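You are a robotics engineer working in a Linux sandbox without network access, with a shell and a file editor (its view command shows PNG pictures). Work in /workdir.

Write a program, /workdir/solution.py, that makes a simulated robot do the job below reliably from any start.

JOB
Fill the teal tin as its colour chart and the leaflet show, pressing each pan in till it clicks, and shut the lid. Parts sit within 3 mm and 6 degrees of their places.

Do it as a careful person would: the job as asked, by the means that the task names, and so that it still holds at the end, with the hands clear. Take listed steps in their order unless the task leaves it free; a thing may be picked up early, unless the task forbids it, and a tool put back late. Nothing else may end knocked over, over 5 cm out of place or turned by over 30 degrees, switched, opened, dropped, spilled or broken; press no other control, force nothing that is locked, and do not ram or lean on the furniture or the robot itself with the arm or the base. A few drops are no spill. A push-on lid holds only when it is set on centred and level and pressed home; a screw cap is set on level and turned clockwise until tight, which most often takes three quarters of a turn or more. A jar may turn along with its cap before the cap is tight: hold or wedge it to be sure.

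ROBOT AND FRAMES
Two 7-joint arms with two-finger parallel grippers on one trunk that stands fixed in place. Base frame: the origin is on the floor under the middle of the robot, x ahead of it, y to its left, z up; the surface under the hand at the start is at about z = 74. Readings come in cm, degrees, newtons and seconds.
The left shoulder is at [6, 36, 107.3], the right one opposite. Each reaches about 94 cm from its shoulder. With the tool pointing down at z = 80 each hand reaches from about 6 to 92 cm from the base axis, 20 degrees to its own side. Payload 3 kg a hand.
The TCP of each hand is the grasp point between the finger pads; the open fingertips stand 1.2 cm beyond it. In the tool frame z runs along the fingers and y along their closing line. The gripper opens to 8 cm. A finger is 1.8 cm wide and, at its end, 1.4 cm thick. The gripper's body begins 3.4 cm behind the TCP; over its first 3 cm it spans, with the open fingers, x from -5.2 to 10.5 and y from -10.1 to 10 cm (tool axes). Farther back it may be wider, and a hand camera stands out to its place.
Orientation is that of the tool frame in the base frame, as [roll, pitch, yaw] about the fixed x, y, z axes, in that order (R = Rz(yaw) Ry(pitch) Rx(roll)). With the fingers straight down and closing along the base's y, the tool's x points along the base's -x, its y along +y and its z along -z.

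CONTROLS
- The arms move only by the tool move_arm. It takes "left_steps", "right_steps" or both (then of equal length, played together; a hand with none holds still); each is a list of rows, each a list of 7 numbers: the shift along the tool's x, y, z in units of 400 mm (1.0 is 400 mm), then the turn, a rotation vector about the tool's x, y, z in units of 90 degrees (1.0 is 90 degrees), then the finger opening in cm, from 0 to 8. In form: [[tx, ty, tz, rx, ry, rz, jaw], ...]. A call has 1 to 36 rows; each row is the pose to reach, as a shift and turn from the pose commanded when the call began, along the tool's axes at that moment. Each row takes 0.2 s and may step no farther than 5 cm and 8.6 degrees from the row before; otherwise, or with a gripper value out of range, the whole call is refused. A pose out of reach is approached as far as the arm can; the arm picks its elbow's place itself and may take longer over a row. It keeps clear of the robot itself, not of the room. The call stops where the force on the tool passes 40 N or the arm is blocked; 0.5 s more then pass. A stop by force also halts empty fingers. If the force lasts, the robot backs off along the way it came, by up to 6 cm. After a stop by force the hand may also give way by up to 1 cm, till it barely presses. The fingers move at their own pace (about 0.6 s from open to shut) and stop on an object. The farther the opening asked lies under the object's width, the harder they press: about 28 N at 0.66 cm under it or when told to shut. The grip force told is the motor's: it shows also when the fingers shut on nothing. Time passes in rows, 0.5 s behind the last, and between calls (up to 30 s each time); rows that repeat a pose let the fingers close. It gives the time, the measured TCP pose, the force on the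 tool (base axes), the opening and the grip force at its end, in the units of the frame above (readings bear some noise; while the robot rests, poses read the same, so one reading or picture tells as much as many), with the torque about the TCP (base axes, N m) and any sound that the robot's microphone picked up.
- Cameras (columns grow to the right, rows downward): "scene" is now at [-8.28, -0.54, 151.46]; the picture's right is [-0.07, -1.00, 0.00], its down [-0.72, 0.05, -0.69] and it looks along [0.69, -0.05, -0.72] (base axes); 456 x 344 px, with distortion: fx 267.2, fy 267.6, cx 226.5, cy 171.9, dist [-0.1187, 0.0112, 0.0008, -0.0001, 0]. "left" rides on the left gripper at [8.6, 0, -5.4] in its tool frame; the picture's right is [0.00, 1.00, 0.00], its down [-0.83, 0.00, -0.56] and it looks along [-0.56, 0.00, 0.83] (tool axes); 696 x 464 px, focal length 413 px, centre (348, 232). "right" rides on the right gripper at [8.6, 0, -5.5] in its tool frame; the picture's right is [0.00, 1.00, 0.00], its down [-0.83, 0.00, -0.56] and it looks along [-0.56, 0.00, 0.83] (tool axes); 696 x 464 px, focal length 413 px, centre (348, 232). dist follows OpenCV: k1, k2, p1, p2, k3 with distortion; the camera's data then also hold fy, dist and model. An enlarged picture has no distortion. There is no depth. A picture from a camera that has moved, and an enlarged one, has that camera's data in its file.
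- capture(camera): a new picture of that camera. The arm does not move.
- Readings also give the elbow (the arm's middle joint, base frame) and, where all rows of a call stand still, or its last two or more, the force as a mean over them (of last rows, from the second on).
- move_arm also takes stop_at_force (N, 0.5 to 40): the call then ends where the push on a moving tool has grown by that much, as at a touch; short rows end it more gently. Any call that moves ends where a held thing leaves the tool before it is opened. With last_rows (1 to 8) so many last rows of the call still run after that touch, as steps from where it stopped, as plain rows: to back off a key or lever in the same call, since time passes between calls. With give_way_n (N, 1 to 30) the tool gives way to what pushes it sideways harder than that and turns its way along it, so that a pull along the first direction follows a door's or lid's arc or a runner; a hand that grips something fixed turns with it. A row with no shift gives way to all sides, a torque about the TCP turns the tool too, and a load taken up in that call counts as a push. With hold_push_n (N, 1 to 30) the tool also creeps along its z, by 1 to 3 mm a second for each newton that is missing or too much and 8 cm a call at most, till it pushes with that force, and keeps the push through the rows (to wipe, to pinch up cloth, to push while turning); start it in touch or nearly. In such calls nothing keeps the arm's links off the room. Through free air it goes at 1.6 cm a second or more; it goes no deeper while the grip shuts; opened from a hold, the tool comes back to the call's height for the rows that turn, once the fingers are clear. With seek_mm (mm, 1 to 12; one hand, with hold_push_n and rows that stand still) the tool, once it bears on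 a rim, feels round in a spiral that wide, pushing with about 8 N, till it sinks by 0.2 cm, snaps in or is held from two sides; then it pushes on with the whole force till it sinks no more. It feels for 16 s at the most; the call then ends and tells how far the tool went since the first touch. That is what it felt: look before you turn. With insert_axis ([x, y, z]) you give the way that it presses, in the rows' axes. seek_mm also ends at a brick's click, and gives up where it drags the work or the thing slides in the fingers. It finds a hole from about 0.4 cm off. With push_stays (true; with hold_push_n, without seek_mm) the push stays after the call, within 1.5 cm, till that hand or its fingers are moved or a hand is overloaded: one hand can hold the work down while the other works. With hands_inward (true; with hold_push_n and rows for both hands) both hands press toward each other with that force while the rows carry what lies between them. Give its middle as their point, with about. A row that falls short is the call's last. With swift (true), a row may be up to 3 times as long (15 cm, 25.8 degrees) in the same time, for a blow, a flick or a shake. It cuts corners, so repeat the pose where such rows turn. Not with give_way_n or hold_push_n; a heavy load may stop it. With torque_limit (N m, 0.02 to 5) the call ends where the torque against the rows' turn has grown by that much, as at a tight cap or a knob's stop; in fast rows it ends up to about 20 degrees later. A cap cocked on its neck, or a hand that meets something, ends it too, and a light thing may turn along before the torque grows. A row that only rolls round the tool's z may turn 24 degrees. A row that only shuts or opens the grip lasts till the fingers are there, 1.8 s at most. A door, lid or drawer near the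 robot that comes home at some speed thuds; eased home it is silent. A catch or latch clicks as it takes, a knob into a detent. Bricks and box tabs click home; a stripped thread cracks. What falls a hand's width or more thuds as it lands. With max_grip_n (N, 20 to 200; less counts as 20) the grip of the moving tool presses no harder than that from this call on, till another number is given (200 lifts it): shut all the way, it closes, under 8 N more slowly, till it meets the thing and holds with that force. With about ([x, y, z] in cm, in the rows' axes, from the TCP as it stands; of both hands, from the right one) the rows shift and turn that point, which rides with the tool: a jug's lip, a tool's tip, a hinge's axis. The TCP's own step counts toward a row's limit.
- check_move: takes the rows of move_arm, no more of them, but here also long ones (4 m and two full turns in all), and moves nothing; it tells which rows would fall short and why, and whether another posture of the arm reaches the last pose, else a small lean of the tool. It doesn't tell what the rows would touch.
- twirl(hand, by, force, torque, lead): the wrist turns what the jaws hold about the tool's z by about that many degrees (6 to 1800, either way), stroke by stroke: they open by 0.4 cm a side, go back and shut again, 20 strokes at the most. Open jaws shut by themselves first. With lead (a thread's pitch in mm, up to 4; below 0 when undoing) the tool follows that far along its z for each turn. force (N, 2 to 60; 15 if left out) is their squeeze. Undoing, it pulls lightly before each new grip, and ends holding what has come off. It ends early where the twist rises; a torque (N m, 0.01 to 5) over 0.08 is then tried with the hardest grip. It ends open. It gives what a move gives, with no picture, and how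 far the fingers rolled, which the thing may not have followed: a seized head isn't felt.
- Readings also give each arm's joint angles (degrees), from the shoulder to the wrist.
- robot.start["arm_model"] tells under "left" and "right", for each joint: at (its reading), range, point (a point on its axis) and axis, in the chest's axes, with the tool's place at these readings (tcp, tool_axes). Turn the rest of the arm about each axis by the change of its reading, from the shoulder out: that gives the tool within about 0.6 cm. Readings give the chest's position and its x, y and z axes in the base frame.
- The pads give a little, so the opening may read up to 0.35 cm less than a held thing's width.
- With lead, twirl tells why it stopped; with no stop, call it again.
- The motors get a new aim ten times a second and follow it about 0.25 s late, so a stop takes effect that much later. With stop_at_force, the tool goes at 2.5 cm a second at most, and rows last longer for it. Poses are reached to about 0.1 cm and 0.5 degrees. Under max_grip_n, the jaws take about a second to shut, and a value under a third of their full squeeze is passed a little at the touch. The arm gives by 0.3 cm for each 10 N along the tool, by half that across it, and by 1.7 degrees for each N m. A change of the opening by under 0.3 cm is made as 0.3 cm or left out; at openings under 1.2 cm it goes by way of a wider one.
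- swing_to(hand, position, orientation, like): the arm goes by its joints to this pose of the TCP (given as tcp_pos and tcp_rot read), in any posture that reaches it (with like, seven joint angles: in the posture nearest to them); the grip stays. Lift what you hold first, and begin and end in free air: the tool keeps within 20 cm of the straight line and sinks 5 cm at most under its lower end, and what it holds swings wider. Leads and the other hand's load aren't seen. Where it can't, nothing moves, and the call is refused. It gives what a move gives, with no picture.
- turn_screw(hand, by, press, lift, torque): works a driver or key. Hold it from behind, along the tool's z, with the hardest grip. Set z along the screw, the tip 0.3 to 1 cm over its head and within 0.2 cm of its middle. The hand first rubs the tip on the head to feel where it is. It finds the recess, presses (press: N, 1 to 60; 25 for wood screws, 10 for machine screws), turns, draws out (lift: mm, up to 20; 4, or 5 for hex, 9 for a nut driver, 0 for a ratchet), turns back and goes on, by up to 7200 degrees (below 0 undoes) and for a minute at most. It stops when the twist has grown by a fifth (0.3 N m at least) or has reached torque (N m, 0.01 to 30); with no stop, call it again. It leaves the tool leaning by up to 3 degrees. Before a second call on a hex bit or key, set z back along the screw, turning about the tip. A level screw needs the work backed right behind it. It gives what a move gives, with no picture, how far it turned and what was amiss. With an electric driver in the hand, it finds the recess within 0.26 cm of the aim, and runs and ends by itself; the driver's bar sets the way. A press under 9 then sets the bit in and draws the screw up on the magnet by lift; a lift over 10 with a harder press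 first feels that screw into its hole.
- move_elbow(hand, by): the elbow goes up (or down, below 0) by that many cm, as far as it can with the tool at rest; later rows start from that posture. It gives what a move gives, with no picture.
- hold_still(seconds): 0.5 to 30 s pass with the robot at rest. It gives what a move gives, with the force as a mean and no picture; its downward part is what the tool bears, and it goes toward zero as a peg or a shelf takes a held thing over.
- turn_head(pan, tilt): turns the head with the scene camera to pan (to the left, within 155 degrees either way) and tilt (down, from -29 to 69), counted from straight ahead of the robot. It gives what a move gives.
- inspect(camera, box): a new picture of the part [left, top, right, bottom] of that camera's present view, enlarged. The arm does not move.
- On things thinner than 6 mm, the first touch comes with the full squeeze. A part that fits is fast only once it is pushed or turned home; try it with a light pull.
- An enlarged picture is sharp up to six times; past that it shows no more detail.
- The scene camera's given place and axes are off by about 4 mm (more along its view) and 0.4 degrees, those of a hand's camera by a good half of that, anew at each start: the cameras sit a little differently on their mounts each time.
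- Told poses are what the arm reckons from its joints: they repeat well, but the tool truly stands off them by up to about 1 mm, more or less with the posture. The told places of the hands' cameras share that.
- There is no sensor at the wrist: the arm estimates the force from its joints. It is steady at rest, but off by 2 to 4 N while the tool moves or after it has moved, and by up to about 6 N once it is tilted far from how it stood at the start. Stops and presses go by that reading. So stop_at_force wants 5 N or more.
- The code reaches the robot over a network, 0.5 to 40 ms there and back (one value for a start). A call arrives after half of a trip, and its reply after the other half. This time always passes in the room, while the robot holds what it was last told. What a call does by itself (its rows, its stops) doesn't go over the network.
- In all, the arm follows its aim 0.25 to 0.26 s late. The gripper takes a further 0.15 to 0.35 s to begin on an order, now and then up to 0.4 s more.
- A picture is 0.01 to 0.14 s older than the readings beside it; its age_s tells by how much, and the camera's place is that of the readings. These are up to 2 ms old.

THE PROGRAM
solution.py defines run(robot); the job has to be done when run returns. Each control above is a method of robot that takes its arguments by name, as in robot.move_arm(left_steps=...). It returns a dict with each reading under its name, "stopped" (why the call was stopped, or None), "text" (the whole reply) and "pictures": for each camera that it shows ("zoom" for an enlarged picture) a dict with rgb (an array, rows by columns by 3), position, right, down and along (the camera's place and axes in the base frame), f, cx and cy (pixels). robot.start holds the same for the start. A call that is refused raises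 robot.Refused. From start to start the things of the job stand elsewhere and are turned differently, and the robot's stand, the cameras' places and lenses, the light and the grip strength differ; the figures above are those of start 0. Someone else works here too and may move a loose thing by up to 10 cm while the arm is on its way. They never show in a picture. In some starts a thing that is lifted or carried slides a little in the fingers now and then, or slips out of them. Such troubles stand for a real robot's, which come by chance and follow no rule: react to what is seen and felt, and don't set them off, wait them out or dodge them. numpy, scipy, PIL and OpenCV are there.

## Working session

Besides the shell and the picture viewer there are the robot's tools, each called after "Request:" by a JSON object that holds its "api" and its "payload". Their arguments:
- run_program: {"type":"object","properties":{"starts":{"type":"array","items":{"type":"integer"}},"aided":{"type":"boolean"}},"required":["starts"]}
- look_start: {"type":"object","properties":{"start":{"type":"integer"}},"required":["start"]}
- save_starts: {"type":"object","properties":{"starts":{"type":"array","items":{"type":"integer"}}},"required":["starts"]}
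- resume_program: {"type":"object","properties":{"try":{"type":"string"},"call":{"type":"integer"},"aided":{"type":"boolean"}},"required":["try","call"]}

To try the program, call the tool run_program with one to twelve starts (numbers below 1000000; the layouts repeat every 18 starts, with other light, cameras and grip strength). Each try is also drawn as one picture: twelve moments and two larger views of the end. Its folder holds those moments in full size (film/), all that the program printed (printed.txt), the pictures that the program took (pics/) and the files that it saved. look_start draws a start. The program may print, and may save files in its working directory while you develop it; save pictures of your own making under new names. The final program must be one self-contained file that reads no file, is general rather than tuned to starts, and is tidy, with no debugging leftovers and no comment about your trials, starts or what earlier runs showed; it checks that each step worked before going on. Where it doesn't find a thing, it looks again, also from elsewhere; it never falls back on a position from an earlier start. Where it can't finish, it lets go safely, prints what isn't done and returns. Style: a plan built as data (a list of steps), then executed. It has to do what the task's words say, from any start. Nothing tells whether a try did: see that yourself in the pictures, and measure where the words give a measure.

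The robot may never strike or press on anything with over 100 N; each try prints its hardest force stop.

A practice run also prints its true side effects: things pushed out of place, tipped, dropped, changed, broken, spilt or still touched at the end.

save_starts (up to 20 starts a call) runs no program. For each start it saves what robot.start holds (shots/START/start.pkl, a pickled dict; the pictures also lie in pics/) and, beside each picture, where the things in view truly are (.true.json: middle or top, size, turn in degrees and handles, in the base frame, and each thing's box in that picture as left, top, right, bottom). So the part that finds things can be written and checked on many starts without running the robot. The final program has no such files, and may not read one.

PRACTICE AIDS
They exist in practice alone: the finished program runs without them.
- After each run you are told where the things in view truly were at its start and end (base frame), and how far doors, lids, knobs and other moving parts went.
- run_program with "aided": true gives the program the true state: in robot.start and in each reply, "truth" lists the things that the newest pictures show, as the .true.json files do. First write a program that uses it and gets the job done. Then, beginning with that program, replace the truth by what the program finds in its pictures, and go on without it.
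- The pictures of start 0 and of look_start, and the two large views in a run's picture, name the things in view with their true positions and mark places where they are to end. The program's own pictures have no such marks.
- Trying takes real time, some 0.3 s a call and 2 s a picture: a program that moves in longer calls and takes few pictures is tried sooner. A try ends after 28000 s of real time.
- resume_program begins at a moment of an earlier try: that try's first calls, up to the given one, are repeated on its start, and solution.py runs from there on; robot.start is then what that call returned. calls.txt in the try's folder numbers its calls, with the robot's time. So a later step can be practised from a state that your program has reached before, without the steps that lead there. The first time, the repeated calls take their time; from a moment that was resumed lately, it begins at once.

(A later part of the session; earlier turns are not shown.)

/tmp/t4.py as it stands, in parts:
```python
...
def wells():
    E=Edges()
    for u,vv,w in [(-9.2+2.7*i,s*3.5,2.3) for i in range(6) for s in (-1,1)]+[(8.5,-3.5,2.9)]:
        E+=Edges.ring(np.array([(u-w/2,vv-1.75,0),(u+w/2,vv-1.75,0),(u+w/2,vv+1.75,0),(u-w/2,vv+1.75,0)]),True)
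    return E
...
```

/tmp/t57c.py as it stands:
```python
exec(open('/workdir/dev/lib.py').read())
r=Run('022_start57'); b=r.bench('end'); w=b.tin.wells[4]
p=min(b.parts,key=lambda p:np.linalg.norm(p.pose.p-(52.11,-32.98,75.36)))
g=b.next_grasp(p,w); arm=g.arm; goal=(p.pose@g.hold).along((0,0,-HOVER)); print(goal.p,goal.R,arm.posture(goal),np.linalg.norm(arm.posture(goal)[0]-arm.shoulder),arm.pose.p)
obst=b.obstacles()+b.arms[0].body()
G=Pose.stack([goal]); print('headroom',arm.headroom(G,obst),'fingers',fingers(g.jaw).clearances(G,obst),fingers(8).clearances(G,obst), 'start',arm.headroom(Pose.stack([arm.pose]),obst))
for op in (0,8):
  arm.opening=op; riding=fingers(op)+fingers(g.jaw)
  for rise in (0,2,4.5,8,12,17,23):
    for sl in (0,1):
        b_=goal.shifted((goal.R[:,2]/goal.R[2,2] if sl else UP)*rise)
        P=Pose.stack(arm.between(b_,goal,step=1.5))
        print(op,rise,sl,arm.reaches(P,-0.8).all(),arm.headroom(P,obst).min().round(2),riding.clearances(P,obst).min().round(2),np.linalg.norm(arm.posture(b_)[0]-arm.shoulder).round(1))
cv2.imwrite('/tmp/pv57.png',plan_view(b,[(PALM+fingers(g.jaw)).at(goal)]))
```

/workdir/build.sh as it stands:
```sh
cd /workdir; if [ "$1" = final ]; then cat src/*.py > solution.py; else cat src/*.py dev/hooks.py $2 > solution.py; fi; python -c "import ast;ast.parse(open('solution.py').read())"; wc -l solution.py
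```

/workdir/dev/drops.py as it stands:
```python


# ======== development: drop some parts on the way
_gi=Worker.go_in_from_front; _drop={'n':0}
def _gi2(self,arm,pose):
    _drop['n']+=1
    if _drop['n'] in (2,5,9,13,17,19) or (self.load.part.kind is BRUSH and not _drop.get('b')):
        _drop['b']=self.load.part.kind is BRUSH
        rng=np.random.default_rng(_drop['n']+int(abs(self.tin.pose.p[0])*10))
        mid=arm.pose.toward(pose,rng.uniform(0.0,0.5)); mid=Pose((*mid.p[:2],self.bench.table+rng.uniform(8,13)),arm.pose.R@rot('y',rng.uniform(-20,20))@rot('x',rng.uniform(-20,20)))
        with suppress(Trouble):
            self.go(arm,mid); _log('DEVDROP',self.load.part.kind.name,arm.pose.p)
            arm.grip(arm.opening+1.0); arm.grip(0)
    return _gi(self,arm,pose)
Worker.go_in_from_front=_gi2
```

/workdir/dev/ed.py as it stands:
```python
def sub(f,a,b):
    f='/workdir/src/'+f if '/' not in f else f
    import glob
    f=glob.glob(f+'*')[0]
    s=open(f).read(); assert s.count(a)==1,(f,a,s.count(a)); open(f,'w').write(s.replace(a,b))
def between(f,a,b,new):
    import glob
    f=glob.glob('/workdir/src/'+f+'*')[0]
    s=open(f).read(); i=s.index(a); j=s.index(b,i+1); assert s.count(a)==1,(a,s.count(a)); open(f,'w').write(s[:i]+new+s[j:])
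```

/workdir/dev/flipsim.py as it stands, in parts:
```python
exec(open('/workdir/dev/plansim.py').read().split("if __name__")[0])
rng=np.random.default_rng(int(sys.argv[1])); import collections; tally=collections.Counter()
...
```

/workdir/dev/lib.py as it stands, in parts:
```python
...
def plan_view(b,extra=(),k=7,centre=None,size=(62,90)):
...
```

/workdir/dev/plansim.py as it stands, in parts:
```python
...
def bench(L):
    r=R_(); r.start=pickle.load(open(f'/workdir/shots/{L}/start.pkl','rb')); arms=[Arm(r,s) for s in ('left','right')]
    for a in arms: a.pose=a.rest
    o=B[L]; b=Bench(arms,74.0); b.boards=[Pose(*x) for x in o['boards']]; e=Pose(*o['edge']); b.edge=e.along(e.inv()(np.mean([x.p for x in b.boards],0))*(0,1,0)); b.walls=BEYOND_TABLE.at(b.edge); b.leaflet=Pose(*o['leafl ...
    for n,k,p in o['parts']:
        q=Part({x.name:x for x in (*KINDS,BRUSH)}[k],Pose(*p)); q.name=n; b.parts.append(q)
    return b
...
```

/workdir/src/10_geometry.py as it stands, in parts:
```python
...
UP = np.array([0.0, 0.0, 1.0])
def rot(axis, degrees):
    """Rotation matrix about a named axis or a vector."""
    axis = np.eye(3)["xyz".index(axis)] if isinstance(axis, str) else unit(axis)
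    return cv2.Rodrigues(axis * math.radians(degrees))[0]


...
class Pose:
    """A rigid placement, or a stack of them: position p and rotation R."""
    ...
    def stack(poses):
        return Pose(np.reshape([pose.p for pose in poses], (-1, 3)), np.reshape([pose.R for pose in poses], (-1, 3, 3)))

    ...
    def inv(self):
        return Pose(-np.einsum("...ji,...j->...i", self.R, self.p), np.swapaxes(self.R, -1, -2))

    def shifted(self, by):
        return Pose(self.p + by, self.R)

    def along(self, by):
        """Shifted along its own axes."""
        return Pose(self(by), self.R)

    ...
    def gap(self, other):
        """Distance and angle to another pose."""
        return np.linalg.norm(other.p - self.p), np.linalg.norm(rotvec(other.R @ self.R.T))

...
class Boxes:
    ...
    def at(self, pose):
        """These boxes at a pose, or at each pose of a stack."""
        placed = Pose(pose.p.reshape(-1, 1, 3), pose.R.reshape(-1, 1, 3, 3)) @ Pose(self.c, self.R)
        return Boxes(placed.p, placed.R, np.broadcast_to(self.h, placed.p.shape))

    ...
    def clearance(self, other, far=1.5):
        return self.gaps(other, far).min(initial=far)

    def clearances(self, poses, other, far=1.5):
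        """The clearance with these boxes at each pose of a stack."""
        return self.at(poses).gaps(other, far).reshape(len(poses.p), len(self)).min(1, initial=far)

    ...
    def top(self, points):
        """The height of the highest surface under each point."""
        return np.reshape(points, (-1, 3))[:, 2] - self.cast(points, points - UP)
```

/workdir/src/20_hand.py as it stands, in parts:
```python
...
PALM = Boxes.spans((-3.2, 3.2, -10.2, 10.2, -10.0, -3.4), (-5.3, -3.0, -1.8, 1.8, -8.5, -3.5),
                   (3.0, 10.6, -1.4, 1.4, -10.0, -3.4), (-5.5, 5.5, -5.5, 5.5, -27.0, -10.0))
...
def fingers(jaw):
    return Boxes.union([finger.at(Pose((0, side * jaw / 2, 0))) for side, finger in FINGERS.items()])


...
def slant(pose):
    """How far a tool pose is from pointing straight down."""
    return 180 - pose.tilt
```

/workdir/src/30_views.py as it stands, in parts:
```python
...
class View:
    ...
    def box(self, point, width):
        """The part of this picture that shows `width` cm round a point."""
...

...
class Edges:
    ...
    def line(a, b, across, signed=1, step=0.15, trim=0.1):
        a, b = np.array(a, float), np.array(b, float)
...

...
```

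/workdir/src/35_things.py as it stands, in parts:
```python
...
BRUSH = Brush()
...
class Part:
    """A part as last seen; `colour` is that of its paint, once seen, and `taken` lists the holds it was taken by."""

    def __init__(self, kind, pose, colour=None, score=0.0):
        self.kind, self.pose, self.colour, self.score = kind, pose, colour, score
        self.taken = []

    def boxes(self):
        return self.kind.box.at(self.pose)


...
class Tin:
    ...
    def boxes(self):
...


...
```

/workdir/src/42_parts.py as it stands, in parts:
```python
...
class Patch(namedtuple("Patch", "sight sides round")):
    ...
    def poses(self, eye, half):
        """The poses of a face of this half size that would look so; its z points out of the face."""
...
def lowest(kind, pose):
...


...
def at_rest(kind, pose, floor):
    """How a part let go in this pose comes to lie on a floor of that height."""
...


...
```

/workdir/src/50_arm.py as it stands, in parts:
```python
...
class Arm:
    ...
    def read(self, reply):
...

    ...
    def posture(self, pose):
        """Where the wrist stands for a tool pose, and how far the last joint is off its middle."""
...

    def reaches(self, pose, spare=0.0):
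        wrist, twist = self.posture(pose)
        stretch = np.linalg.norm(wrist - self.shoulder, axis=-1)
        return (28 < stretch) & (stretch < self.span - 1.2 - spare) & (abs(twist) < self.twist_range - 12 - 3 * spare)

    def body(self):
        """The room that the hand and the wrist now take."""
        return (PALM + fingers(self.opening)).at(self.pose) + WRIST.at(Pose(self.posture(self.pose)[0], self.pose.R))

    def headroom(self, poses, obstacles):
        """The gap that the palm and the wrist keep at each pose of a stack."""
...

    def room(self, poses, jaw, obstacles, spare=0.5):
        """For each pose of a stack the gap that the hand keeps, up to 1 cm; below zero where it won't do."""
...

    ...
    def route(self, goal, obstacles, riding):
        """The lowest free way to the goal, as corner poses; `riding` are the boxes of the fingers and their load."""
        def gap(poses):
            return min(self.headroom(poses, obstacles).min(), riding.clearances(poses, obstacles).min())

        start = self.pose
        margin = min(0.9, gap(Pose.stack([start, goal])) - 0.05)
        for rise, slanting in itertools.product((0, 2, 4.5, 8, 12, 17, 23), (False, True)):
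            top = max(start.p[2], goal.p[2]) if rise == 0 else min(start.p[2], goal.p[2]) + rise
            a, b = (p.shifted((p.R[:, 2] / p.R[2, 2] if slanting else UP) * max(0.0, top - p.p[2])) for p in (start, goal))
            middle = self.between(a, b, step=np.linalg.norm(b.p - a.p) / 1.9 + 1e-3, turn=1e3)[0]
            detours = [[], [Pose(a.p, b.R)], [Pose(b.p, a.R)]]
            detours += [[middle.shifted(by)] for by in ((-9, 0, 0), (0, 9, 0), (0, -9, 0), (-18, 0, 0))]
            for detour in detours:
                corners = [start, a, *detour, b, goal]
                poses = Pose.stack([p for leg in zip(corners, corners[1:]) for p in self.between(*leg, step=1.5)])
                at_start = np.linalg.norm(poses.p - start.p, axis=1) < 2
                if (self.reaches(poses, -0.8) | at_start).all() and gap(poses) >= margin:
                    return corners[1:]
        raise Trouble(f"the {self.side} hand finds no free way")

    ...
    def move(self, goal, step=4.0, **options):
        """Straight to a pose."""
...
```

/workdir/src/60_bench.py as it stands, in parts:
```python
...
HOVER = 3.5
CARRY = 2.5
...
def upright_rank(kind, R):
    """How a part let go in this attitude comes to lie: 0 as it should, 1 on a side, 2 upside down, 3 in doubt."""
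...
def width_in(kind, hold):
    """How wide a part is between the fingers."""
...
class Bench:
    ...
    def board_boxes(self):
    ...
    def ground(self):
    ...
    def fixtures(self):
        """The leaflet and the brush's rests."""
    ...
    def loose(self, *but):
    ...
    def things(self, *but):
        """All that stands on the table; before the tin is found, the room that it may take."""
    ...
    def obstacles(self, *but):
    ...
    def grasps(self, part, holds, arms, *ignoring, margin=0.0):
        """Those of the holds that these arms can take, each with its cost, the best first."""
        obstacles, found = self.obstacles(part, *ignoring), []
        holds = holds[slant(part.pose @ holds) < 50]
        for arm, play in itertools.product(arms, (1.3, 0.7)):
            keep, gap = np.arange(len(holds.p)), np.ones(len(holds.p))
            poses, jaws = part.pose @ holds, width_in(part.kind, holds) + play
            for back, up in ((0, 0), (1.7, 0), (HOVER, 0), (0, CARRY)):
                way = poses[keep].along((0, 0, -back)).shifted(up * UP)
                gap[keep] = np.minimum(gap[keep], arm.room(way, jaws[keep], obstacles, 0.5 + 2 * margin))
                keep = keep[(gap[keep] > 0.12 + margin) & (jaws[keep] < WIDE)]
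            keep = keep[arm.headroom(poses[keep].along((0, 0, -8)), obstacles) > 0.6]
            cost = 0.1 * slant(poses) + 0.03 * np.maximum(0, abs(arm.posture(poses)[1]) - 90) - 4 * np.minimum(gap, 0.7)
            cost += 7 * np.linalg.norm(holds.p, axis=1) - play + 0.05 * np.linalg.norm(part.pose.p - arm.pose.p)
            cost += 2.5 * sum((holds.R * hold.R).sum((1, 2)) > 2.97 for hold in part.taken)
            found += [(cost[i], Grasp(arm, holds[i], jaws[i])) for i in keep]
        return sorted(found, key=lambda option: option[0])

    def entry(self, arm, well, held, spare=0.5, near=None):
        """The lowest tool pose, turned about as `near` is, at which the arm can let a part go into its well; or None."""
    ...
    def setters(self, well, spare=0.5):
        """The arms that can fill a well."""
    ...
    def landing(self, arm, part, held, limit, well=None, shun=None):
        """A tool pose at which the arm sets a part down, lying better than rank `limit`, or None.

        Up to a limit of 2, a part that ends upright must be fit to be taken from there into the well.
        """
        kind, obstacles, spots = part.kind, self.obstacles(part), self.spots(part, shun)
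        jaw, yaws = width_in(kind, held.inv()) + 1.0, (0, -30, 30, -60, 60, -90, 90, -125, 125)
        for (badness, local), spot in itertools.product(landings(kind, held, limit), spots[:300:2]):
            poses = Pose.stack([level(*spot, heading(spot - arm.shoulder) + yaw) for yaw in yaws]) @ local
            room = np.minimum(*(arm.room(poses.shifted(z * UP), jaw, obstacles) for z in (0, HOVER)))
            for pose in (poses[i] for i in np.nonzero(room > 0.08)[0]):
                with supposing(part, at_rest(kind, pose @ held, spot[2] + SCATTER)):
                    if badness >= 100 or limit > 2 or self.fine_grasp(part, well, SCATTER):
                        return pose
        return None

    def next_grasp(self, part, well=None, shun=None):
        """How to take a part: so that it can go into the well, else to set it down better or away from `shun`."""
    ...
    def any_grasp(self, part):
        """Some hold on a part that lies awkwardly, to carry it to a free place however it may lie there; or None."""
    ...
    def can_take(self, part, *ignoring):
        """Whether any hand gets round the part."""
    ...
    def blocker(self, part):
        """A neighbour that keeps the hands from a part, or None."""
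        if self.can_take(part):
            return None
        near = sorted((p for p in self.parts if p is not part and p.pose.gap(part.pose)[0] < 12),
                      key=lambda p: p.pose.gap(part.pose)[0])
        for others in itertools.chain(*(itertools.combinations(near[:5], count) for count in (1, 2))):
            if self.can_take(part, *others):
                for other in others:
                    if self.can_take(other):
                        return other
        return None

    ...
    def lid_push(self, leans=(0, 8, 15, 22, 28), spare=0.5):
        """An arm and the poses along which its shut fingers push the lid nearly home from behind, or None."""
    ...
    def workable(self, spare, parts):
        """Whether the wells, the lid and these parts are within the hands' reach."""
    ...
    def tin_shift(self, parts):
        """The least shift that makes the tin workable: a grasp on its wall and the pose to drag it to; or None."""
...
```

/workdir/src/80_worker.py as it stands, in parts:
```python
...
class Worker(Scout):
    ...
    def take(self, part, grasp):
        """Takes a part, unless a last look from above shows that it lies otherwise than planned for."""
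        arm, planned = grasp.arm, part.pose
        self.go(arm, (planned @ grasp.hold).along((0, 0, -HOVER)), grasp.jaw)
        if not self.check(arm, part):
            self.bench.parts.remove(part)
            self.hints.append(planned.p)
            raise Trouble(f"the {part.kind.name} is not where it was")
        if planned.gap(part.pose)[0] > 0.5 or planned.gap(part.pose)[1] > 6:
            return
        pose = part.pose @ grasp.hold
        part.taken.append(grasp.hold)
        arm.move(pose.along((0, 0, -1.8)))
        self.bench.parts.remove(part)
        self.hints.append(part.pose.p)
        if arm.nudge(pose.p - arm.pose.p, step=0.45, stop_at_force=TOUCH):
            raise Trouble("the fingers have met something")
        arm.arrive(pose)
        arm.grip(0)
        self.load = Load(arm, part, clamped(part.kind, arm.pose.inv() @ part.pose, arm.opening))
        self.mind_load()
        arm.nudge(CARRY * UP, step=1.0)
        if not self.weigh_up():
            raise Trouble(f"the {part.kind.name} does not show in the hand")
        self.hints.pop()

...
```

View /tmp/pv57.png

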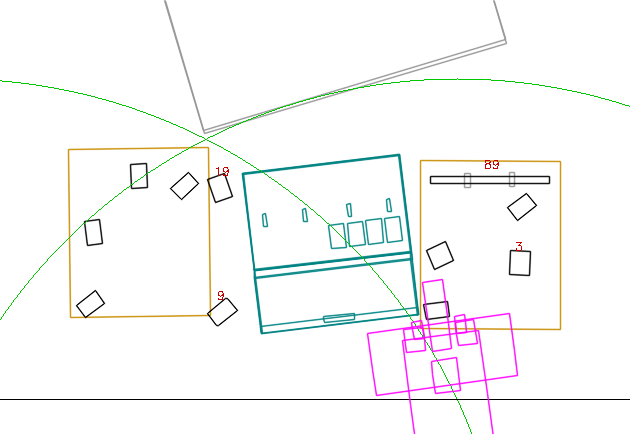

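```bash
cd /workdir && cat > /tmp/e12.py <<'E'
exec(open('/workdir/dev/ed.py').read())
between('50','    def reaches(self','    def body(self','''    def reaches(self, pose, spare=0.0):
        """Whether the wrist is neither too far out, nor twisted too far, nor too near the shoulder or the trunk under it."""
        wrist, twist = self.posture(pose)
        way = wrist - self.shoulder
        stretch, fold = (np.linalg.norm(v, axis=-1) for v in (way, np.maximum(way, (-np.inf, -np.inf, 0))))
        return (fold > 28 + spare) & (stretch < self.span - 1.2 - spare) & (abs(twist) < self.twist_range - 12 - 3 * spare)

''')
sub('50','''        margin = min(0.9, gap(Pose.stack([start, goal])) - 0.05)
        for rise, slanting in itertools.product((0, 2, 4.5, 8, 12, 17, 23), (False, True)):
''','''        at_ends = gap(Pose.stack([start, goal])) - 0.05
        for margin, rise, slanting in itertools.product((0.9, 0.5), (0, 2, 4.5, 8, 12, 17, 23), (False, True)):
''')
sub('50','gap(poses) >= margin:','gap(poses) >= min(margin, at_ends):')
sub('60','room = np.minimum(*(arm.room(poses.shifted(z * UP), jaw, obstacles) for z in (0, HOVER)))','room = np.min([arm.room(poses.shifted(z * UP), jaw, obstacles) for z in (0, HOVER, 9, 15)], 0)')
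sub('80','''        part.taken.append(grasp.hold)
        arm.move(pose.along''','''        arm.move(pose.along''')
sub('80','''        arm, planned = grasp.arm, part.pose
''','''        arm, planned = grasp.arm, part.pose
        part.tried.append(grasp.hold)
''')
sub('80','''planned.gap(part.pose)[1] > 6:
            return
''','''planned.gap(part.pose)[1] > 6:
            part.tried.pop()
            return
''')
sub('35','and `taken` lists the holds it was taken by','and `tried` lists the holds tried on it')
sub('35','self.taken = []','self.tried = []')
sub('60','for hold in part.taken','for hold in part.tried')
s=open('/workdir/dev/plansim.py').read().replace('p.taken','p.tried'); open('/workdir/dev/plansim.py','w').write(s)
E
python /tmp/e12.py; python /tmp/t57c.py | head -5; sed -n 1,30p dev/plansim.py | grep -n route; cat > dev/routesim.py <<'E'
# plans whole jobs with routes, on randomly perturbed layouts
exec(open('/workdir/dev/plansim.py').read().split("if __name__")[0])
rng=np.random.default_rng(int(sys.argv[1]))
def go(b,arm,pose,riding,tag,line):
    for o in b.arms:
        if o is not arm: o.pose=o.rest
    try: arm.route(pose,b.obstacles()+[o for o in b.arms if o is not arm][0].body(),riding); arm.pose=pose; return True
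    except Trouble: line.append('NOWAY-'+tag); return False
for L in eval(sys.argv[2]):
    b=bench(L); t0=time.time(); line=[]
    for _ in range(50):
        old=b.tin.pose; b.tin.pose=Pose(old.p+(*rng.normal(0,2,2),0),rot('z',rng.normal(0,5))@old.R)
        if b.tin.boxes().clearance(b.loose()+b.board_boxes()+b.fixtures())>0: break
        b.tin.pose=old
    for p in b.parts:
        if p.pose.tilt<2 and p.kind is not BRUSH:
            old=p.pose; p.pose=Pose(old.p+(*rng.normal(0,1.5,2),0),rot('z',rng.uniform(0,360))@old.R)
            if p.boxes().clearance(b.things(p))<0.1 or np.ptp(b.ground().top(p.pose(p.kind.hull)+UP))>0.1 or abs(b.ground().top(p.pose.p)[0]-lowest(p.kind,p.pose))>0.15: p.pose=old
    free=[p for p in b.parts if b.can_take(p,b.tin,*b.parts)]
    if not b.workable(0.5,free):
        m=b.tin_shift(free) or b.tin_shift([])
        if m: line.append('SHIFT'); b.tin.pose=m[1]
        else: line.append('NOSHIFT!')
    for n,w in zip(names,b.tin.wells):
        p=[p for p in b.parts if n in p.name][0]; s=''
        if not b.setters(w): line.append('!!NOSETTER'); break
        for _ in range(8):
            q,well,shun=p,w,None; g=b.next_grasp(p,w)
            if not g:
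                q=b.blocker(p); g=q and b.next_grasp(q,shun=p); well,shun=None,p; s+='B'*bool(g)
            if not g: q,well,shun=p,w,None; g=b.any_grasp(p); s+='A'*bool(g)
            if not g:
                m=None if b.workable(0.5,[p]) else b.tin_shift([p])
                if m: s+='SHIFT'; b.tin.pose=m[1]; continue
                s+='!!NONE'; break
            arm=g.arm; q.tried.append(g.hold); held=g.hold.inv()
            if not go(b,arm,(q.pose@g.hold).along((0,0,-HOVER)),fingers(g.jaw)+fingers(arm.opening),'take',line): continue
            s+=arm.side[0].upper(); arm.pose=(q.pose@g.hold).shifted(CARRY*UP); arm.opening=width_in(q.kind,g.hold); riding=fingers(arm.opening)+q.kind.box.at(held); b.parts.remove(q)
            e=q is p and b.entry(arm,w,held)
            if e:
                go(b,arm,e.shifted(2.2*UP),riding,'entry',line); arm.pose=e.shifted(HOVER*UP); break
            l=b.landing(arm,q,held,max(1,min(2,upright_rank(q.kind,q.pose.R))),well,shun) or b.landing(arm,q,held,4,None,shun)
            go(b,arm,l.shifted(2.5*UP),riding,'land',line); arm.pose=l.shifted(HOVER*UP); ly=l@held; q.pose=at_rest(q.kind,ly,lowest(q.kind,ly)-0.12); b.parts.append(q)
        else: s+='!!LOOP'
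        if p in b.parts: b.parts.remove(p)
        w.filled=True; line.append(s)
    lp=b.lid_push()
    if lp: go(b,lp[0],lp[1][0],fingers(0),'lid',line)
    else: line.append('NOLID!')
    print(L,' '.join(line),'%.1fs'%(time.time()-t0),flush=True)
E
(timeout 540 python dev/routesim.py 1 "list(range(18))*3" > /tmp/r1.txt 2>&1 &); timeout 540 python dev/routesim.py 2 "list(range(18))*3" > /tmp/r2.txt 2>&1; sleep 15; wc -l /tmp/r1.txt /tmp/r2.txt; grep -h "NO\|LOOP\|Error" /tmp/r1.txt /tmp/r2.txt
```

```text
[ 53.117 -36.658  79.315] [[-0.426  0.886 -0.183]
 [ 0.606  0.43   0.669]
 [ 0.672  0.174 -0.72 ]] (array([ 48.846, -49.176,  97.498]), np.float64(-87.92455882316162)) 45.86327246943004 [ 37.99 -40.02 107.29]
headroom [1.5] fingers [1.5] [1.5] start [1.5]
0 0 0 True 1.5 1.5 45.9
  51 /tmp/r1.txt
  54 /tmp/r2.txt
 105 total
7 RR NOWAY-take NOWAY-take NOWAY-take NOWAY-take NOWAY-take NOWAY-take NOWAY-take R!!LOOP L L R R RR R R R R R R R R 10.0s
13 SHIFT L RL L L R LR R L RR L L L R R NOWAY-entry R 6.8s
5 SHIFT !!NONE R LR LR R LR LL LL R LL LR R R R R 23.7s
```

```bash
cd /workdir; pkill -f routesim; grep -n "fold >\|at_ends\|tried" src/*.py; wc -l /tmp/r1.txt /tmp/r2.txt; grep -n "NO\|LOOP\|Error" /tmp/r1.txt /tmp/r2.txt; head -20 /tmp/r2.txt
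```

```text
src/35_things.py:90:    """A part as last seen; `colour` is that of its paint, once seen, and `tried` lists the holds tried on it."""
src/35_things.py:94:        self.tried = []
src/50_arm.py:61:        return (fold > 28 + spare) & (stretch < self.span - 1.2 - spare) & (abs(twist) < self.twist_range - 12 - 3 * spare)
src/50_arm.py:98:        at_ends = gap(Pose.stack([start, goal])) - 0.05
src/50_arm.py:109:                if (self.reaches(poses, -0.8) | at_start).all() and gap(poses) >= min(margin, at_ends):
src/60_bench.py:179:            cost += 2.5 * sum((holds.R * hold.R).sum((1, 2)) > 2.97 for hold in part.tried)
src/80_worker.py:43:        part.tried.append(grasp.hold)
src/80_worker.py:50:            part.tried.pop()
  54 /tmp/r1.txt
  54 /tmp/r2.txt
 108 total
/tmp/r1.txt:8:7 RR NOWAY-take NOWAY-take NOWAY-take NOWAY-take NOWAY-take NOWAY-take NOWAY-take R!!LOOP L L R R RR R R R R R R R R 10.0s
/tmp/r2.txt:14:13 SHIFT L RL L L R LR R L RR L L L R R NOWAY-entry R 6.8s
/tmp/r2.txt:42:5 SHIFT !!NONE R LR LR R LR LL LL R LL LR R R R R 23.7s
0 L R LL L R R LL L R L L L R R R 2.0s
1 L R R L R L L L L LL L L R R R 1.2s
2 SHIFT LR R R LR RR LR LR LR BRRR LR RR LL R R R 15.4s
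3 R R RR LL R R R R R RR RL L R R R 2.9s
4 LL R L L L L LL L R R LL LL R R R 2.4s
5 LR R LR LR R LR BLLL LR R LR RR R R R R 11.0s
6 R R R RR R LR L L R LR R LR R R R 4.0s
7 R RR RR L R RR R R R R R R R RR R 3.3s
8 L R LL L R LR LL L RR L L L R R R 3.4s
9 L R R L R R L L R R R L R R R 1.0s
10 L R LR LR R LR L L R RR R RL R R R 6.0s
11 R R R R R RR R R R LR R LR R R R 3.4s
12 SHIFT LR R RR R RR LR LL L R RR R R R R R 5.8s
13 SHIFT L RL L L R LR R L RR L L L R R NOWAY-entry R 6.8s
14 L R R R R R R R R R R RR R R R 1.2s
15 SHIFT LR R LR LR RR LR LR LR R LR R LR R R R 12.2s
16 L R R L R R RR R RR RR R R R R R 2.3s
17 L R R L RR L LL L L L L L R R R 1.6s
0 LL R R R R R L L R L L L R R R 1.2s
1 L R R L L L L L L L L L R R R 1.1s
```

```bash
cd /workdir && python - <<'E'
s=open('dev/routesim.py').read()
s=s.replace("except Trouble: line.append('NOWAY-'+tag); return False","""except Trouble:
        line.append('NOWAY-'+tag); dump(b,tag,arm,pose,riding); return False""")
s=s.replace("s+='!!NONE'; break","s+='!!NONE'; dump(b,'none',p); break")
s=s.replace("def go(b,arm","""def dump(b,tag,*a):
    n=len(glob.glob('/tmp/case_*')); pickle.dump((b,tag,*a),open('/tmp/case_%s_%02d.pkl'%(sys.argv[1],n),'wb'))
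def go(b,arm""")
open('dev/routesim.py','w').write(s)
E
rm -f /tmp/case_*; (timeout 300 python dev/routesim.py 1 "list(range(8))" > /tmp/r1b.txt 2>&1 &); timeout 500 python dev/routesim.py 2 "(list(range(18))*3)[:42]" > /tmp/r2b.txt 2>&1; ls /tmp/case_*; cat > /tmp/cases.py <<'E'
exec(open('/workdir/dev/plansim.py').read().split("if __name__")[0])
imgs=[]
for f in sorted(glob.glob('/tmp/case_*')):
    b,tag,*a=pickle.load(open(f,'rb'))
    if tag=='none': print(f,tag,a[0].pose.p,a[0].pose.tilt); imgs.append(plan_view(b,[a[0].boxes()],k=5)); continue
    arm,goal,riding=a; w=lambda P:(np.linalg.norm(arm.posture(P)[0]-arm.shoulder).round(1),arm.posture(P)[1].round(0))
    print(f,tag,arm.side,'from',arm.pose.p,slant(arm.pose).round(),w(arm.pose),'to',goal.p,slant(goal).round(),w(goal),[bool(arm.reaches(goal.shifted(z*UP),-0.8)) for z in (2,5,8,12,17,23)],[bool(arm.reaches(arm.pose.shifted(z*UP),-0.8)) for z in (2,5,8,12,17,23)])
    imgs.append(plan_view(b,[PALM.at(goal),fingers(3).at(arm.pose)],k=5))
imgs=[imgs[0]]+imgs[-2:]
cv2.imwrite('/tmp/cases1.png',np.hstack(imgs))
E
python /tmp/cases.py
```

```text
/tmp/case_1_00.pkl
/tmp/case_1_01.pkl
/tmp/case_1_03.pkl
/tmp/case_1_04.pkl
/tmp/case_1_05.pkl
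/tmp/case_1_06.pkl
/tmp/case_1_07.pkl
/tmp/case_2_02.pkl
/tmp/case_2_08.pkl
/tmp/case_1_00.pkl take left from [ 37.996  40.002 107.31 ] 0.0 (np.float64(31.3), np.float64(38.0)) to [ 40.35  -33.283  79.5  ] 0.0 (np.float64(68.9), np.float64(-67.0)) [True, True, True, True, True, True] [True, True, True, True, True, True]
/tmp/case_1_01.pkl take left from [ 37.996  40.002 107.31 ] 0.0 (np.float64(31.3), np.float64(38.0)) to [ 40.35  -33.283  79.5  ] 0.0 (np.float64(68.9), np.float64(113.0)) [True, True, True, True, True, True] [True, True, True, True, True, True]
/tmp/case_1_03.pkl take left from [ 37.996  40.002 107.31 ] 0.0 (np.float64(31.3), np.float64(38.0)) to [ 40.35  -33.283  79.5  ] 0.0 (np.float64(68.9), np.float64(-67.0)) [True, True, True, True, True, True] [True, True, True, True, True, True]
/tmp/case_1_04.pkl take left from [ 37.996  40.002 107.31 ] 0.0 (np.float64(31.3), np.float64(38.0)) to [ 40.35  -33.283  79.5  ] 0.0 (np.float64(68.9), np.float64(113.0)) [True, True, True, True, True, True] [True, True, True, True, True, True]
/tmp/case_1_05.pkl take left from [ 37.996  40.002 107.31 ] 0.0 (np.float64(31.3), np.float64(38.0)) to [ 40.35  -33.283  79.5  ] 0.0 (np.float64(68.9), np.float64(-67.0)) [True, True, True, True, True, True] [True, True, True, True, True, True]
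/tmp/case_1_06.pkl take left from [ 37.996  40.002 107.31 ] 0.0 (np.float64(31.3), np.float64(38.0)) to [ 40.35  -33.283  79.5  ] 0.0 (np.float64(68.9), np.float64(113.0)) [True, True, True, True, True, True] [True, True, True, True, True, True]
/tmp/case_1_07.pkl take left from [ 37.996  40.002 107.31 ] 0.0 (np.float64(31.3), np.float64(38.0)) to [ 40.35  -33.283  79.5  ] 0.0 (np.float64(68.9), np.float64(-67.0)) [True, True, True, True, True, True] [True, True, True, True, True, True]
/tmp/case_2_02.pkl entry right from [ 80.688 -25.388  79.52 ] 0.0 (np.float64(67.0), np.float64(37.0)) to [70.667 -1.499 79.42 ] 0.0 (np.float64(64.9), np.float64(1.0)) [True, True, True, True, True, True] [True, True, True, True, True, True]
/tmp/case_2_08.pkl none [64.79   4.711 75.445] 0.0003411047434269253
```

View /tmp/cases1.png

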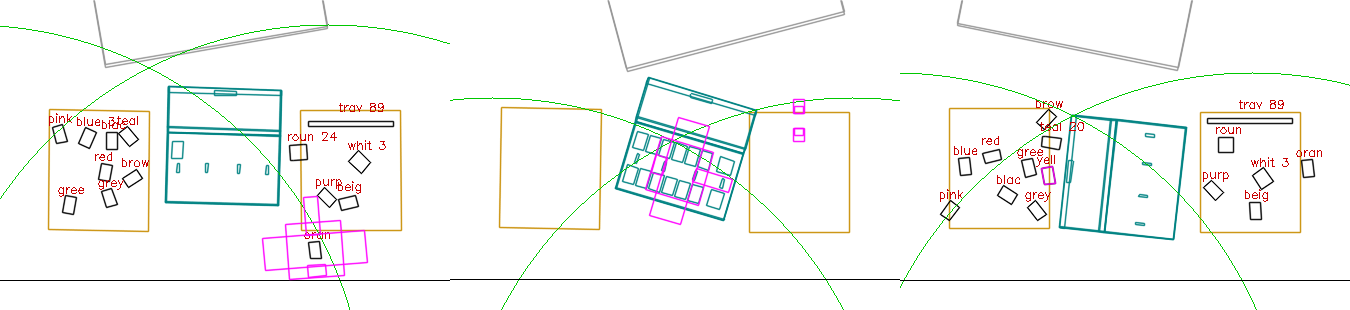

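```bash
cd /workdir && cat > /tmp/cases2.py <<'E'
exec(open('/workdir/dev/plansim.py').read().split("if __name__")[0])
b,tag,arm,goal,riding=pickle.load(open('/tmp/case_2_02.pkl','rb'))
obst=b.obstacles(); start=arm.pose
print('ends',arm.headroom(Pose.stack([start,goal]),obst),riding.clearances(Pose.stack([start,goal]),obst),start.yaw,goal.yaw)
for rise in (8,12,17,23):
    a,c=start.shifted(rise*UP),goal.shifted(rise*UP)
    for nm,leg in (('up',(start,a)),('mid',(a,c)),('down',(c,goal))):
        P=Pose.stack(arm.between(*leg,step=1.5)); print(rise,nm,len(P.p),arm.reaches(P,-0.8).all(),arm.headroom(P,obst).min().round(2),riding.clearances(P,obst).min().round(2),np.linalg.norm(arm.posture(P)[0]-arm.shoulder,axis=1).max().round(1))
b,tag,p=pickle.load(open('/tmp/case_2_08.pkl','rb'))
print(b.can_take(p),b.can_take(p,*b.parts),b.can_take(p,b.tin),b.workable(0.5,[p]))
near=sorted((q for q in b.parts if q is not p and q.pose.gap(p.pose)[0]<12),key=lambda q:q.pose.gap(p.pose)[0])
print([(q.name,b.can_take(q),b.can_take(p,q)) for q in near]); o=b.blocker(p); print(o and o.name, o and b.next_grasp(o,shun=p))
print(b.next_grasp(p,b.tin.wells[0]),b.any_grasp(p))
E
python /tmp/cases2.py
```

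```text
ends [1.5 1.5] [1.5 1.5] -89.95427540790249 -106.50045232430838
8 up 6 True 1.5 0.47 66.9
8 mid 18 True 1.5 0.65 66.3
8 down 6 True 1.5 1.5 64.9
12 up 8 True 1.5 0.47 66.9
12 mid 18 True 1.5 1.5 66.5
12 down 8 True 1.5 1.5 64.9
17 up 12 True 1.5 0.47 67.4
17 mid 18 True 1.5 1.5 67.0
17 down 12 True 1.5 1.5 65.0
23 up 16 True 1.5 0.47 68.5
23 mid 18 True 1.5 1.5 68.2
23 down 16 True 1.5 1.5 66.1
False True True True
[('large green pan', True, False), ('large teal pan', True, False), ('large grey pan', True, False), ('large black pan', True, False), ('large brown pan', True, False), ('large red pan', True, True)]
None None
None None
```

```bash
cd /workdir && cat > /tmp/e13.py <<'E'
exec(open('/workdir/dev/ed.py').read())
between('50','    def reaches(self','    def body(self','''    def reaches(self, pose, spare=0.0):
        """Whether the wrist is neither too far out nor twisted too far, and clear of the trunk and the resting hand."""
        wrist, twist = self.posture(pose)
        way = wrist - self.shoulder
        stretch, fold, apart = (np.linalg.norm(v, axis=-1) for v in (
            way, np.maximum(way, (-np.inf, -np.inf, 0)), pose.p[..., :2] - self.rest.p[:2] * (1, -1)))
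        clear = (fold > 28 + spare) & (apart > 20 + spare)
        return clear & (stretch < self.span - 1.2 - spare) & (abs(twist) < self.twist_range - 12 - 3 * spare)

''')
sub('50','itertools.product((0.9, 0.5), (0, 2','itertools.product((0.9, 0.5, 0.2), (0, 2')
between('60','        near = sorted((p for p in self.parts','            if self.can_take(part, *others):','''        near = sorted((p for p in self.parts if p is not part and p.pose.gap(part.pose)[0] < 14),
                      key=lambda p: p.pose.gap(part.pose)[0])
        for others in (*itertools.combinations(near, 1), *itertools.combinations(near[:5], 2), near):
''')
E
python /tmp/e13.py; rm -f /tmp/case_*; (timeout 540 python dev/routesim.py 3 "list(range(18))*3" > /tmp/r3.txt 2>&1 &); timeout 540 python dev/routesim.py 4 "list(range(18))*3" > /tmp/r4.txt 2>&1; sleep 30; wc -l /tmp/r3.txt /tmp/r4.txt; grep -h "NO\|LOOP\|Error" /tmp/r3.txt /tmp/r4.txt
```

```text
  41 /tmp/r3.txt
  54 /tmp/r4.txt
  95 total
```

```bash
cd /workdir && pkill -f routesim; awk '$NF+0>25' /tmp/r3.txt /tmp/r4.txt; tail -2 /tmp/r3.txt; sh build.sh dev dev/drops.py
```

```text
5 SHIFT SHIFTLR R LR LR R LR BLLL LR R LR LR R R R R 106.1s
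5 SHIFT BLLR R LR LR R LR BLLL L R LR R R R R R 27.5s
5 SHIFT LR R LR LR R LR LL L R LR LR R R R R 25.5s
3 R R RR LL RR R RR R R R RR LR R R R 3.2s
4 L R L L L L L L R R RR R R R R 1.2s
2340 solution.py
```

Request:
{"api": "run_program", "payload": {"starts": [57,0,4]}}

```text
start 57: the program ran to its end; ended at 1187 s after 893 calls; force stops 0; side effects: none; picture: runs/023_start57/film.png
truly, at the start (base frame, cm): teal tin middle [64.2, -17.1, 74.8], turned 96.0 degrees; white eraser middle [58.8, -44.8, 75.4], turned 88.0 degrees; travel brush middle [70.6, -40.5, 76.2], turned -90.0 degrees; large green pan middle [53.0, 16.5, 75.4], turned 38.0 degrees; large red pan middle [62.3, -1.4, 75.2], turned -96.0 degrees; large grey pan middle [51.9, -2.2, 75.1], turned 37.0 degrees; large blue pan middle [63.2, 16.1, 75.4], turned -82.0 degrees; large yellow pan middle [55.0, 10.3, 75.4], turned 138.0 degrees; large brown pan middle [69.9, 3.1, 75.4], turned -137.0 degrees; large pink pan middle [72.6, 21.7, 75.1], turned -94.0 degrees; large black pan middle [71.3, 9.6, 75.4], turned -87.0 degrees; large teal pan middle [69.6, -1.9, 75.1], turned -71.0 degrees; large purple pan middle [52.0, -32.9, 75.4], turned -172.0 degrees; large beige pan middle [66.8, -45.1, 75.4], turned 37.0 degrees; large orange pan middle [54.8, -51.8, 74.8], turned -86.0 degrees; round gold pan middle [59.8, -33.4, 75.4], turned 14.0 degrees
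truly, at the end (base frame, cm): teal tin middle [64.6, -17.0, 74.8], turned 97.0 degrees; white eraser middle [58.9, -44.9, 75.4], turned 90.0 degrees; travel brush middle [70.6, -40.5, 76.2], turned -90.0 degrees; large green pan middle [68.8, -23.1, 75.1], turned -85.0 degrees; large red pan middle [61.5, -21.2, 75.1], turned -83.0 degrees; large grey pan middle [58.0, 2.7, 76.3], turned -92.0 degrees; large blue pan middle [60.6, -13.1, 75.1], turned 96.0 degrees; large yellow pan middle [62.1, -26.5, 75.1], turned -84.0 degrees; large brown pan middle [68.2, -17.7, 75.1], turned -84.0 degrees; large pink pan middle [61.2, -18.5, 75.1], turned 96.0 degrees; large black pan middle [71.5, 9.7, 75.4], turned -84.0 degrees; large teal pan middle [69.1, -25.7, 75.1], turned -83.0 degrees; large purple pan middle [60.9, -15.8, 75.1], turned -84.0 degrees; large beige pan middle [68.5, -20.4, 75.1], turned 96.0 degrees; large orange pan middle [61.8, -23.9, 75.1], turned -83.0 degrees; round gold pan middle [59.8, -33.4, 75.4], turned 14.0 degrees
set in the back row, pan 2: the pan has slipped from the fingers
set in the back row, pan 4: the pan has slipped from the fingers
set in the front row, pan 1: the pan has slipped from the fingers
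set in the front row, pan 2: the right hand was stopped in row 15 (right hand): the held thing left the tool
set in the front row, pan 3: the pan has slipped from the fingers
set in the front row, pan 4: the right hand was stopped in row 10 (right hand): the held thing left the tool
set in the front row, pan 5: the pan has slipped from the fingers
set in the front row, pan 5: the right hand was stopped in row 6 (right hand): the held thing left the tool
set in the front row, pan 5: the pan has slipped from the fingers
set in the front row, pan 5: the pan is not where it was
set in the front row, pan 5: the pan is not where it was
set in the front row, pan 5: the pan is not where it was
set in the front row, pan 5: the pan is not where it was
set in the front row, pan 5: the pan is not where it was
set in the front row, pan 5: the pan is not where it was
set in the front row, pan 5: the pan is not where it was
Not done: set in the front row, pan 5; press in the front row, pan 5; set in the front row, pan 6; press in the front row, pan 6; set in the eraser; set in the round pan; press in the round pan; set in the brush; find the filled tin; lower the lid; press the lid shut
calls 893 real 654 s

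start 0: the program ran to its end; ended at 1044 s after 869 calls; force stops 0; side effects: none; picture: runs/023_start0/film.png
truly, at the start (base frame, cm): teal tin middle [66.1, -6.3, 74.8], turned -83.0 degrees; white eraser middle [61.5, -36.1, 75.4], turned 149.0 degrees; travel brush middle [75.6, -30.5, 76.2], turned -90.0 degrees; large green pan middle [58.2, 27.8, 75.4], turned -89.0 degrees; large red pan middle [55.9, 24.4, 75.4], turned -93.0 degrees; large grey pan middle [55.4, 13.9, 75.4], turned -136.0 degrees; large blue pan middle [55.5, 20.3, 75.4], turned -72.0 degrees; large yellow pan middle [68.6, 20.0, 75.4], turned 144.0 degrees; large brown pan middle [67.9, 26.3, 75.4], turned 121.0 degrees; large pink pan middle [62.7, 15.1, 75.4], turned -23.0 degrees; large black pan middle [76.4, 23.0, 75.4], turned -91.0 degrees; large teal pan middle [70.9, 11.4, 75.4], turned -77.0 degrees; large purple pan middle [69.5, -33.7, 75.4], turned -167.0 degrees; large beige pan middle [55.9, -29.0, 75.4], turned 6.0 degrees; large orange pan middle [65.7, -42.1, 75.1], turned 37.0 degrees; round gold pan middle [63.5, -21.9, 75.4], turned -114.0 degrees
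truly, at the end (base frame, cm): teal tin middle [66.9, -6.4, 74.8], turned -83.0 degrees; white eraser middle [64.4, -15.3, 75.1], turned -83.0 degrees; travel brush middle [66.9, -6.4, 75.5], turned -84.0 degrees; large green pan middle [62.6, -0.4, 75.1], turned -83.0 degrees; large red pan middle [69.9, -2.3, 75.1], turned 96.0 degrees; large grey pan middle [63.6, -8.4, 75.1], turned -83.0 degrees; large blue pan middle [70.8, -10.3, 75.1], turned -82.0 degrees; large yellow pan middle [69.2, 3.1, 75.1], turned -83.0 degrees; large brown pan middle [63.3, -5.8, 75.1], turned -83.0 degrees; large pink pan middle [70.2, -4.9, 75.1], turned 97.0 degrees; large black pan middle [63.9, -11.1, 75.1], turned 97.0 degrees; large teal pan middle [62.3, 2.3, 75.1], turned 97.0 degrees; large purple pan middle [70.5, -7.6, 75.1], turned 97.0 degrees; large beige pan middle [62.9, -3.1, 75.1], turned -83.0 degrees; large orange pan middle [69.6, 0.4, 75.1], turned 97.0 degrees; round gold pan middle [71.4, -14.5, 75.1], turned -174.0 degrees
set in the back row, pan 2: the pan has slipped from the fingers
set in the back row, pan 2: the pan is not where it was
set in the back row, pan 2: the right hand was stopped in row 8 (right hand): the held thing left the tool
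set in the back row, pan 3: the pan has slipped from the fingers
set in the front row, pan 4: the pan has slipped from the fingers
set in the front row, pan 4: the left hand was stopped in row 10 (left hand): the held thing left the tool
set in the front row, pan 6: the pan has slipped from the fingers
set in the eraser: the eraser has slipped from the fingers
set in the brush: the brush has slipped from the fingers
The tin is filled and shut.
calls 869 real 612 s

start 4: the program ran to its end; ended at 1098 s after 974 calls; force stops 0; side effects: none; picture: runs/023_start4/film.png
truly, at the start (base frame, cm): teal tin middle [62.3, -4.2, 74.8], turned -89.0 degrees; white eraser middle [60.0, -35.7, 75.4], turned -7.0 degrees; travel brush middle [70.6, -30.5, 76.2], turned -90.0 degrees; large green pan middle [52.3, 20.3, 75.4], turned -167.0 degrees; large red pan middle [66.1, 20.9, 75.4], turned -53.0 degrees; large grey pan middle [69.3, 13.3, 75.4], turned 2.0 degrees; large blue pan middle [61.6, 28.7, 75.4], turned -169.0 degrees; large yellow pan middle [51.5, 8.5, 74.8], turned 53.0 degrees; large brown pan middle [61.1, 14.5, 75.4], turned -4.0 degrees; large pink pan middle [71.0, 26.1, 75.4], turned 18.0 degrees; large black pan middle [65.4, 14.3, 75.4], turned 180.0 degrees; large teal pan middle [58.0, 19.7, 75.4], turned -124.0 degrees; large purple pan middle [51.0, -22.7, 75.4], turned 32.0 degrees; large beige pan middle [54.9, -34.8, 75.4], turned 55.0 degrees; large orange pan middle [53.5, -39.9, 75.4], turned 5.0 degrees; round gold pan middle [64.1, -30.0, 75.4], turned 155.0 degrees
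truly, at the end (base frame, cm): teal tin middle [62.8, -4.2, 74.8], turned -90.0 degrees; white eraser middle [59.4, -12.7, 75.1], turned -89.0 degrees; travel brush middle [68.0, -22.1, 75.3], turned -90.0 degrees; large green pan middle [59.3, 2.3, 75.1], turned -89.0 degrees; large red pan middle [66.3, -0.4, 75.1], turned 91.0 degrees; large grey pan middle [59.3, -5.8, 75.1], turned -90.0 degrees; large blue pan middle [66.3, -8.5, 75.1], turned -90.0 degrees; large yellow pan middle [66.2, 5.0, 75.1], turned 90.0 degrees; large brown pan middle [59.3, -3.1, 75.1], turned 91.0 degrees; large pink pan middle [66.3, -3.1, 75.1], turned 91.0 degrees; large black pan middle [59.3, -8.5, 75.1], turned 90.0 degrees; large teal pan middle [59.2, 5.0, 75.1], turned -90.0 degrees; large purple pan middle [66.3, -5.8, 75.1], turned 90.0 degrees; large beige pan middle [59.3, -0.4, 75.1], turned 91.0 degrees; large orange pan middle [66.3, 2.3, 75.1], turned -89.0 degrees; round gold pan middle [66.4, -12.7, 75.1], turned 136.0 degrees
set in the back row, pan 1: the pan is not where it was
set in the back row, pan 2: the pan has slipped from the fingers
set in the back row, pan 4: the pan has slipped from the fingers
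set in the back row, pan 4: the pan is not where it was
set in the front row, pan 1: the pan has slipped from the fingers
set in the front row, pan 4: the pan has slipped from the fingers
set in the eraser: the eraser has slipped from the fingers
set in the round pan: the round pan has slipped from the fingers
set in the brush: the brush has slipped from the fingers
set in the brush: no hand gets at the part for the brush
set in the brush: no hand gets at the part for the brush
set in the brush: no hand gets at the part for the brush
set in the brush: no hand gets at the part for the brush
set in the brush: no hand gets at the part for the brush
set in the brush: no hand gets at the part for the brush
set in the brush: no hand gets at the part for the brush
set in the brush: no hand gets at the part for the brush
set in the brush: no hand gets at the part for the brush
Not done: set in the brush; find the filled tin; lower the lid; press the lid shut
calls 974 real 657 s
```

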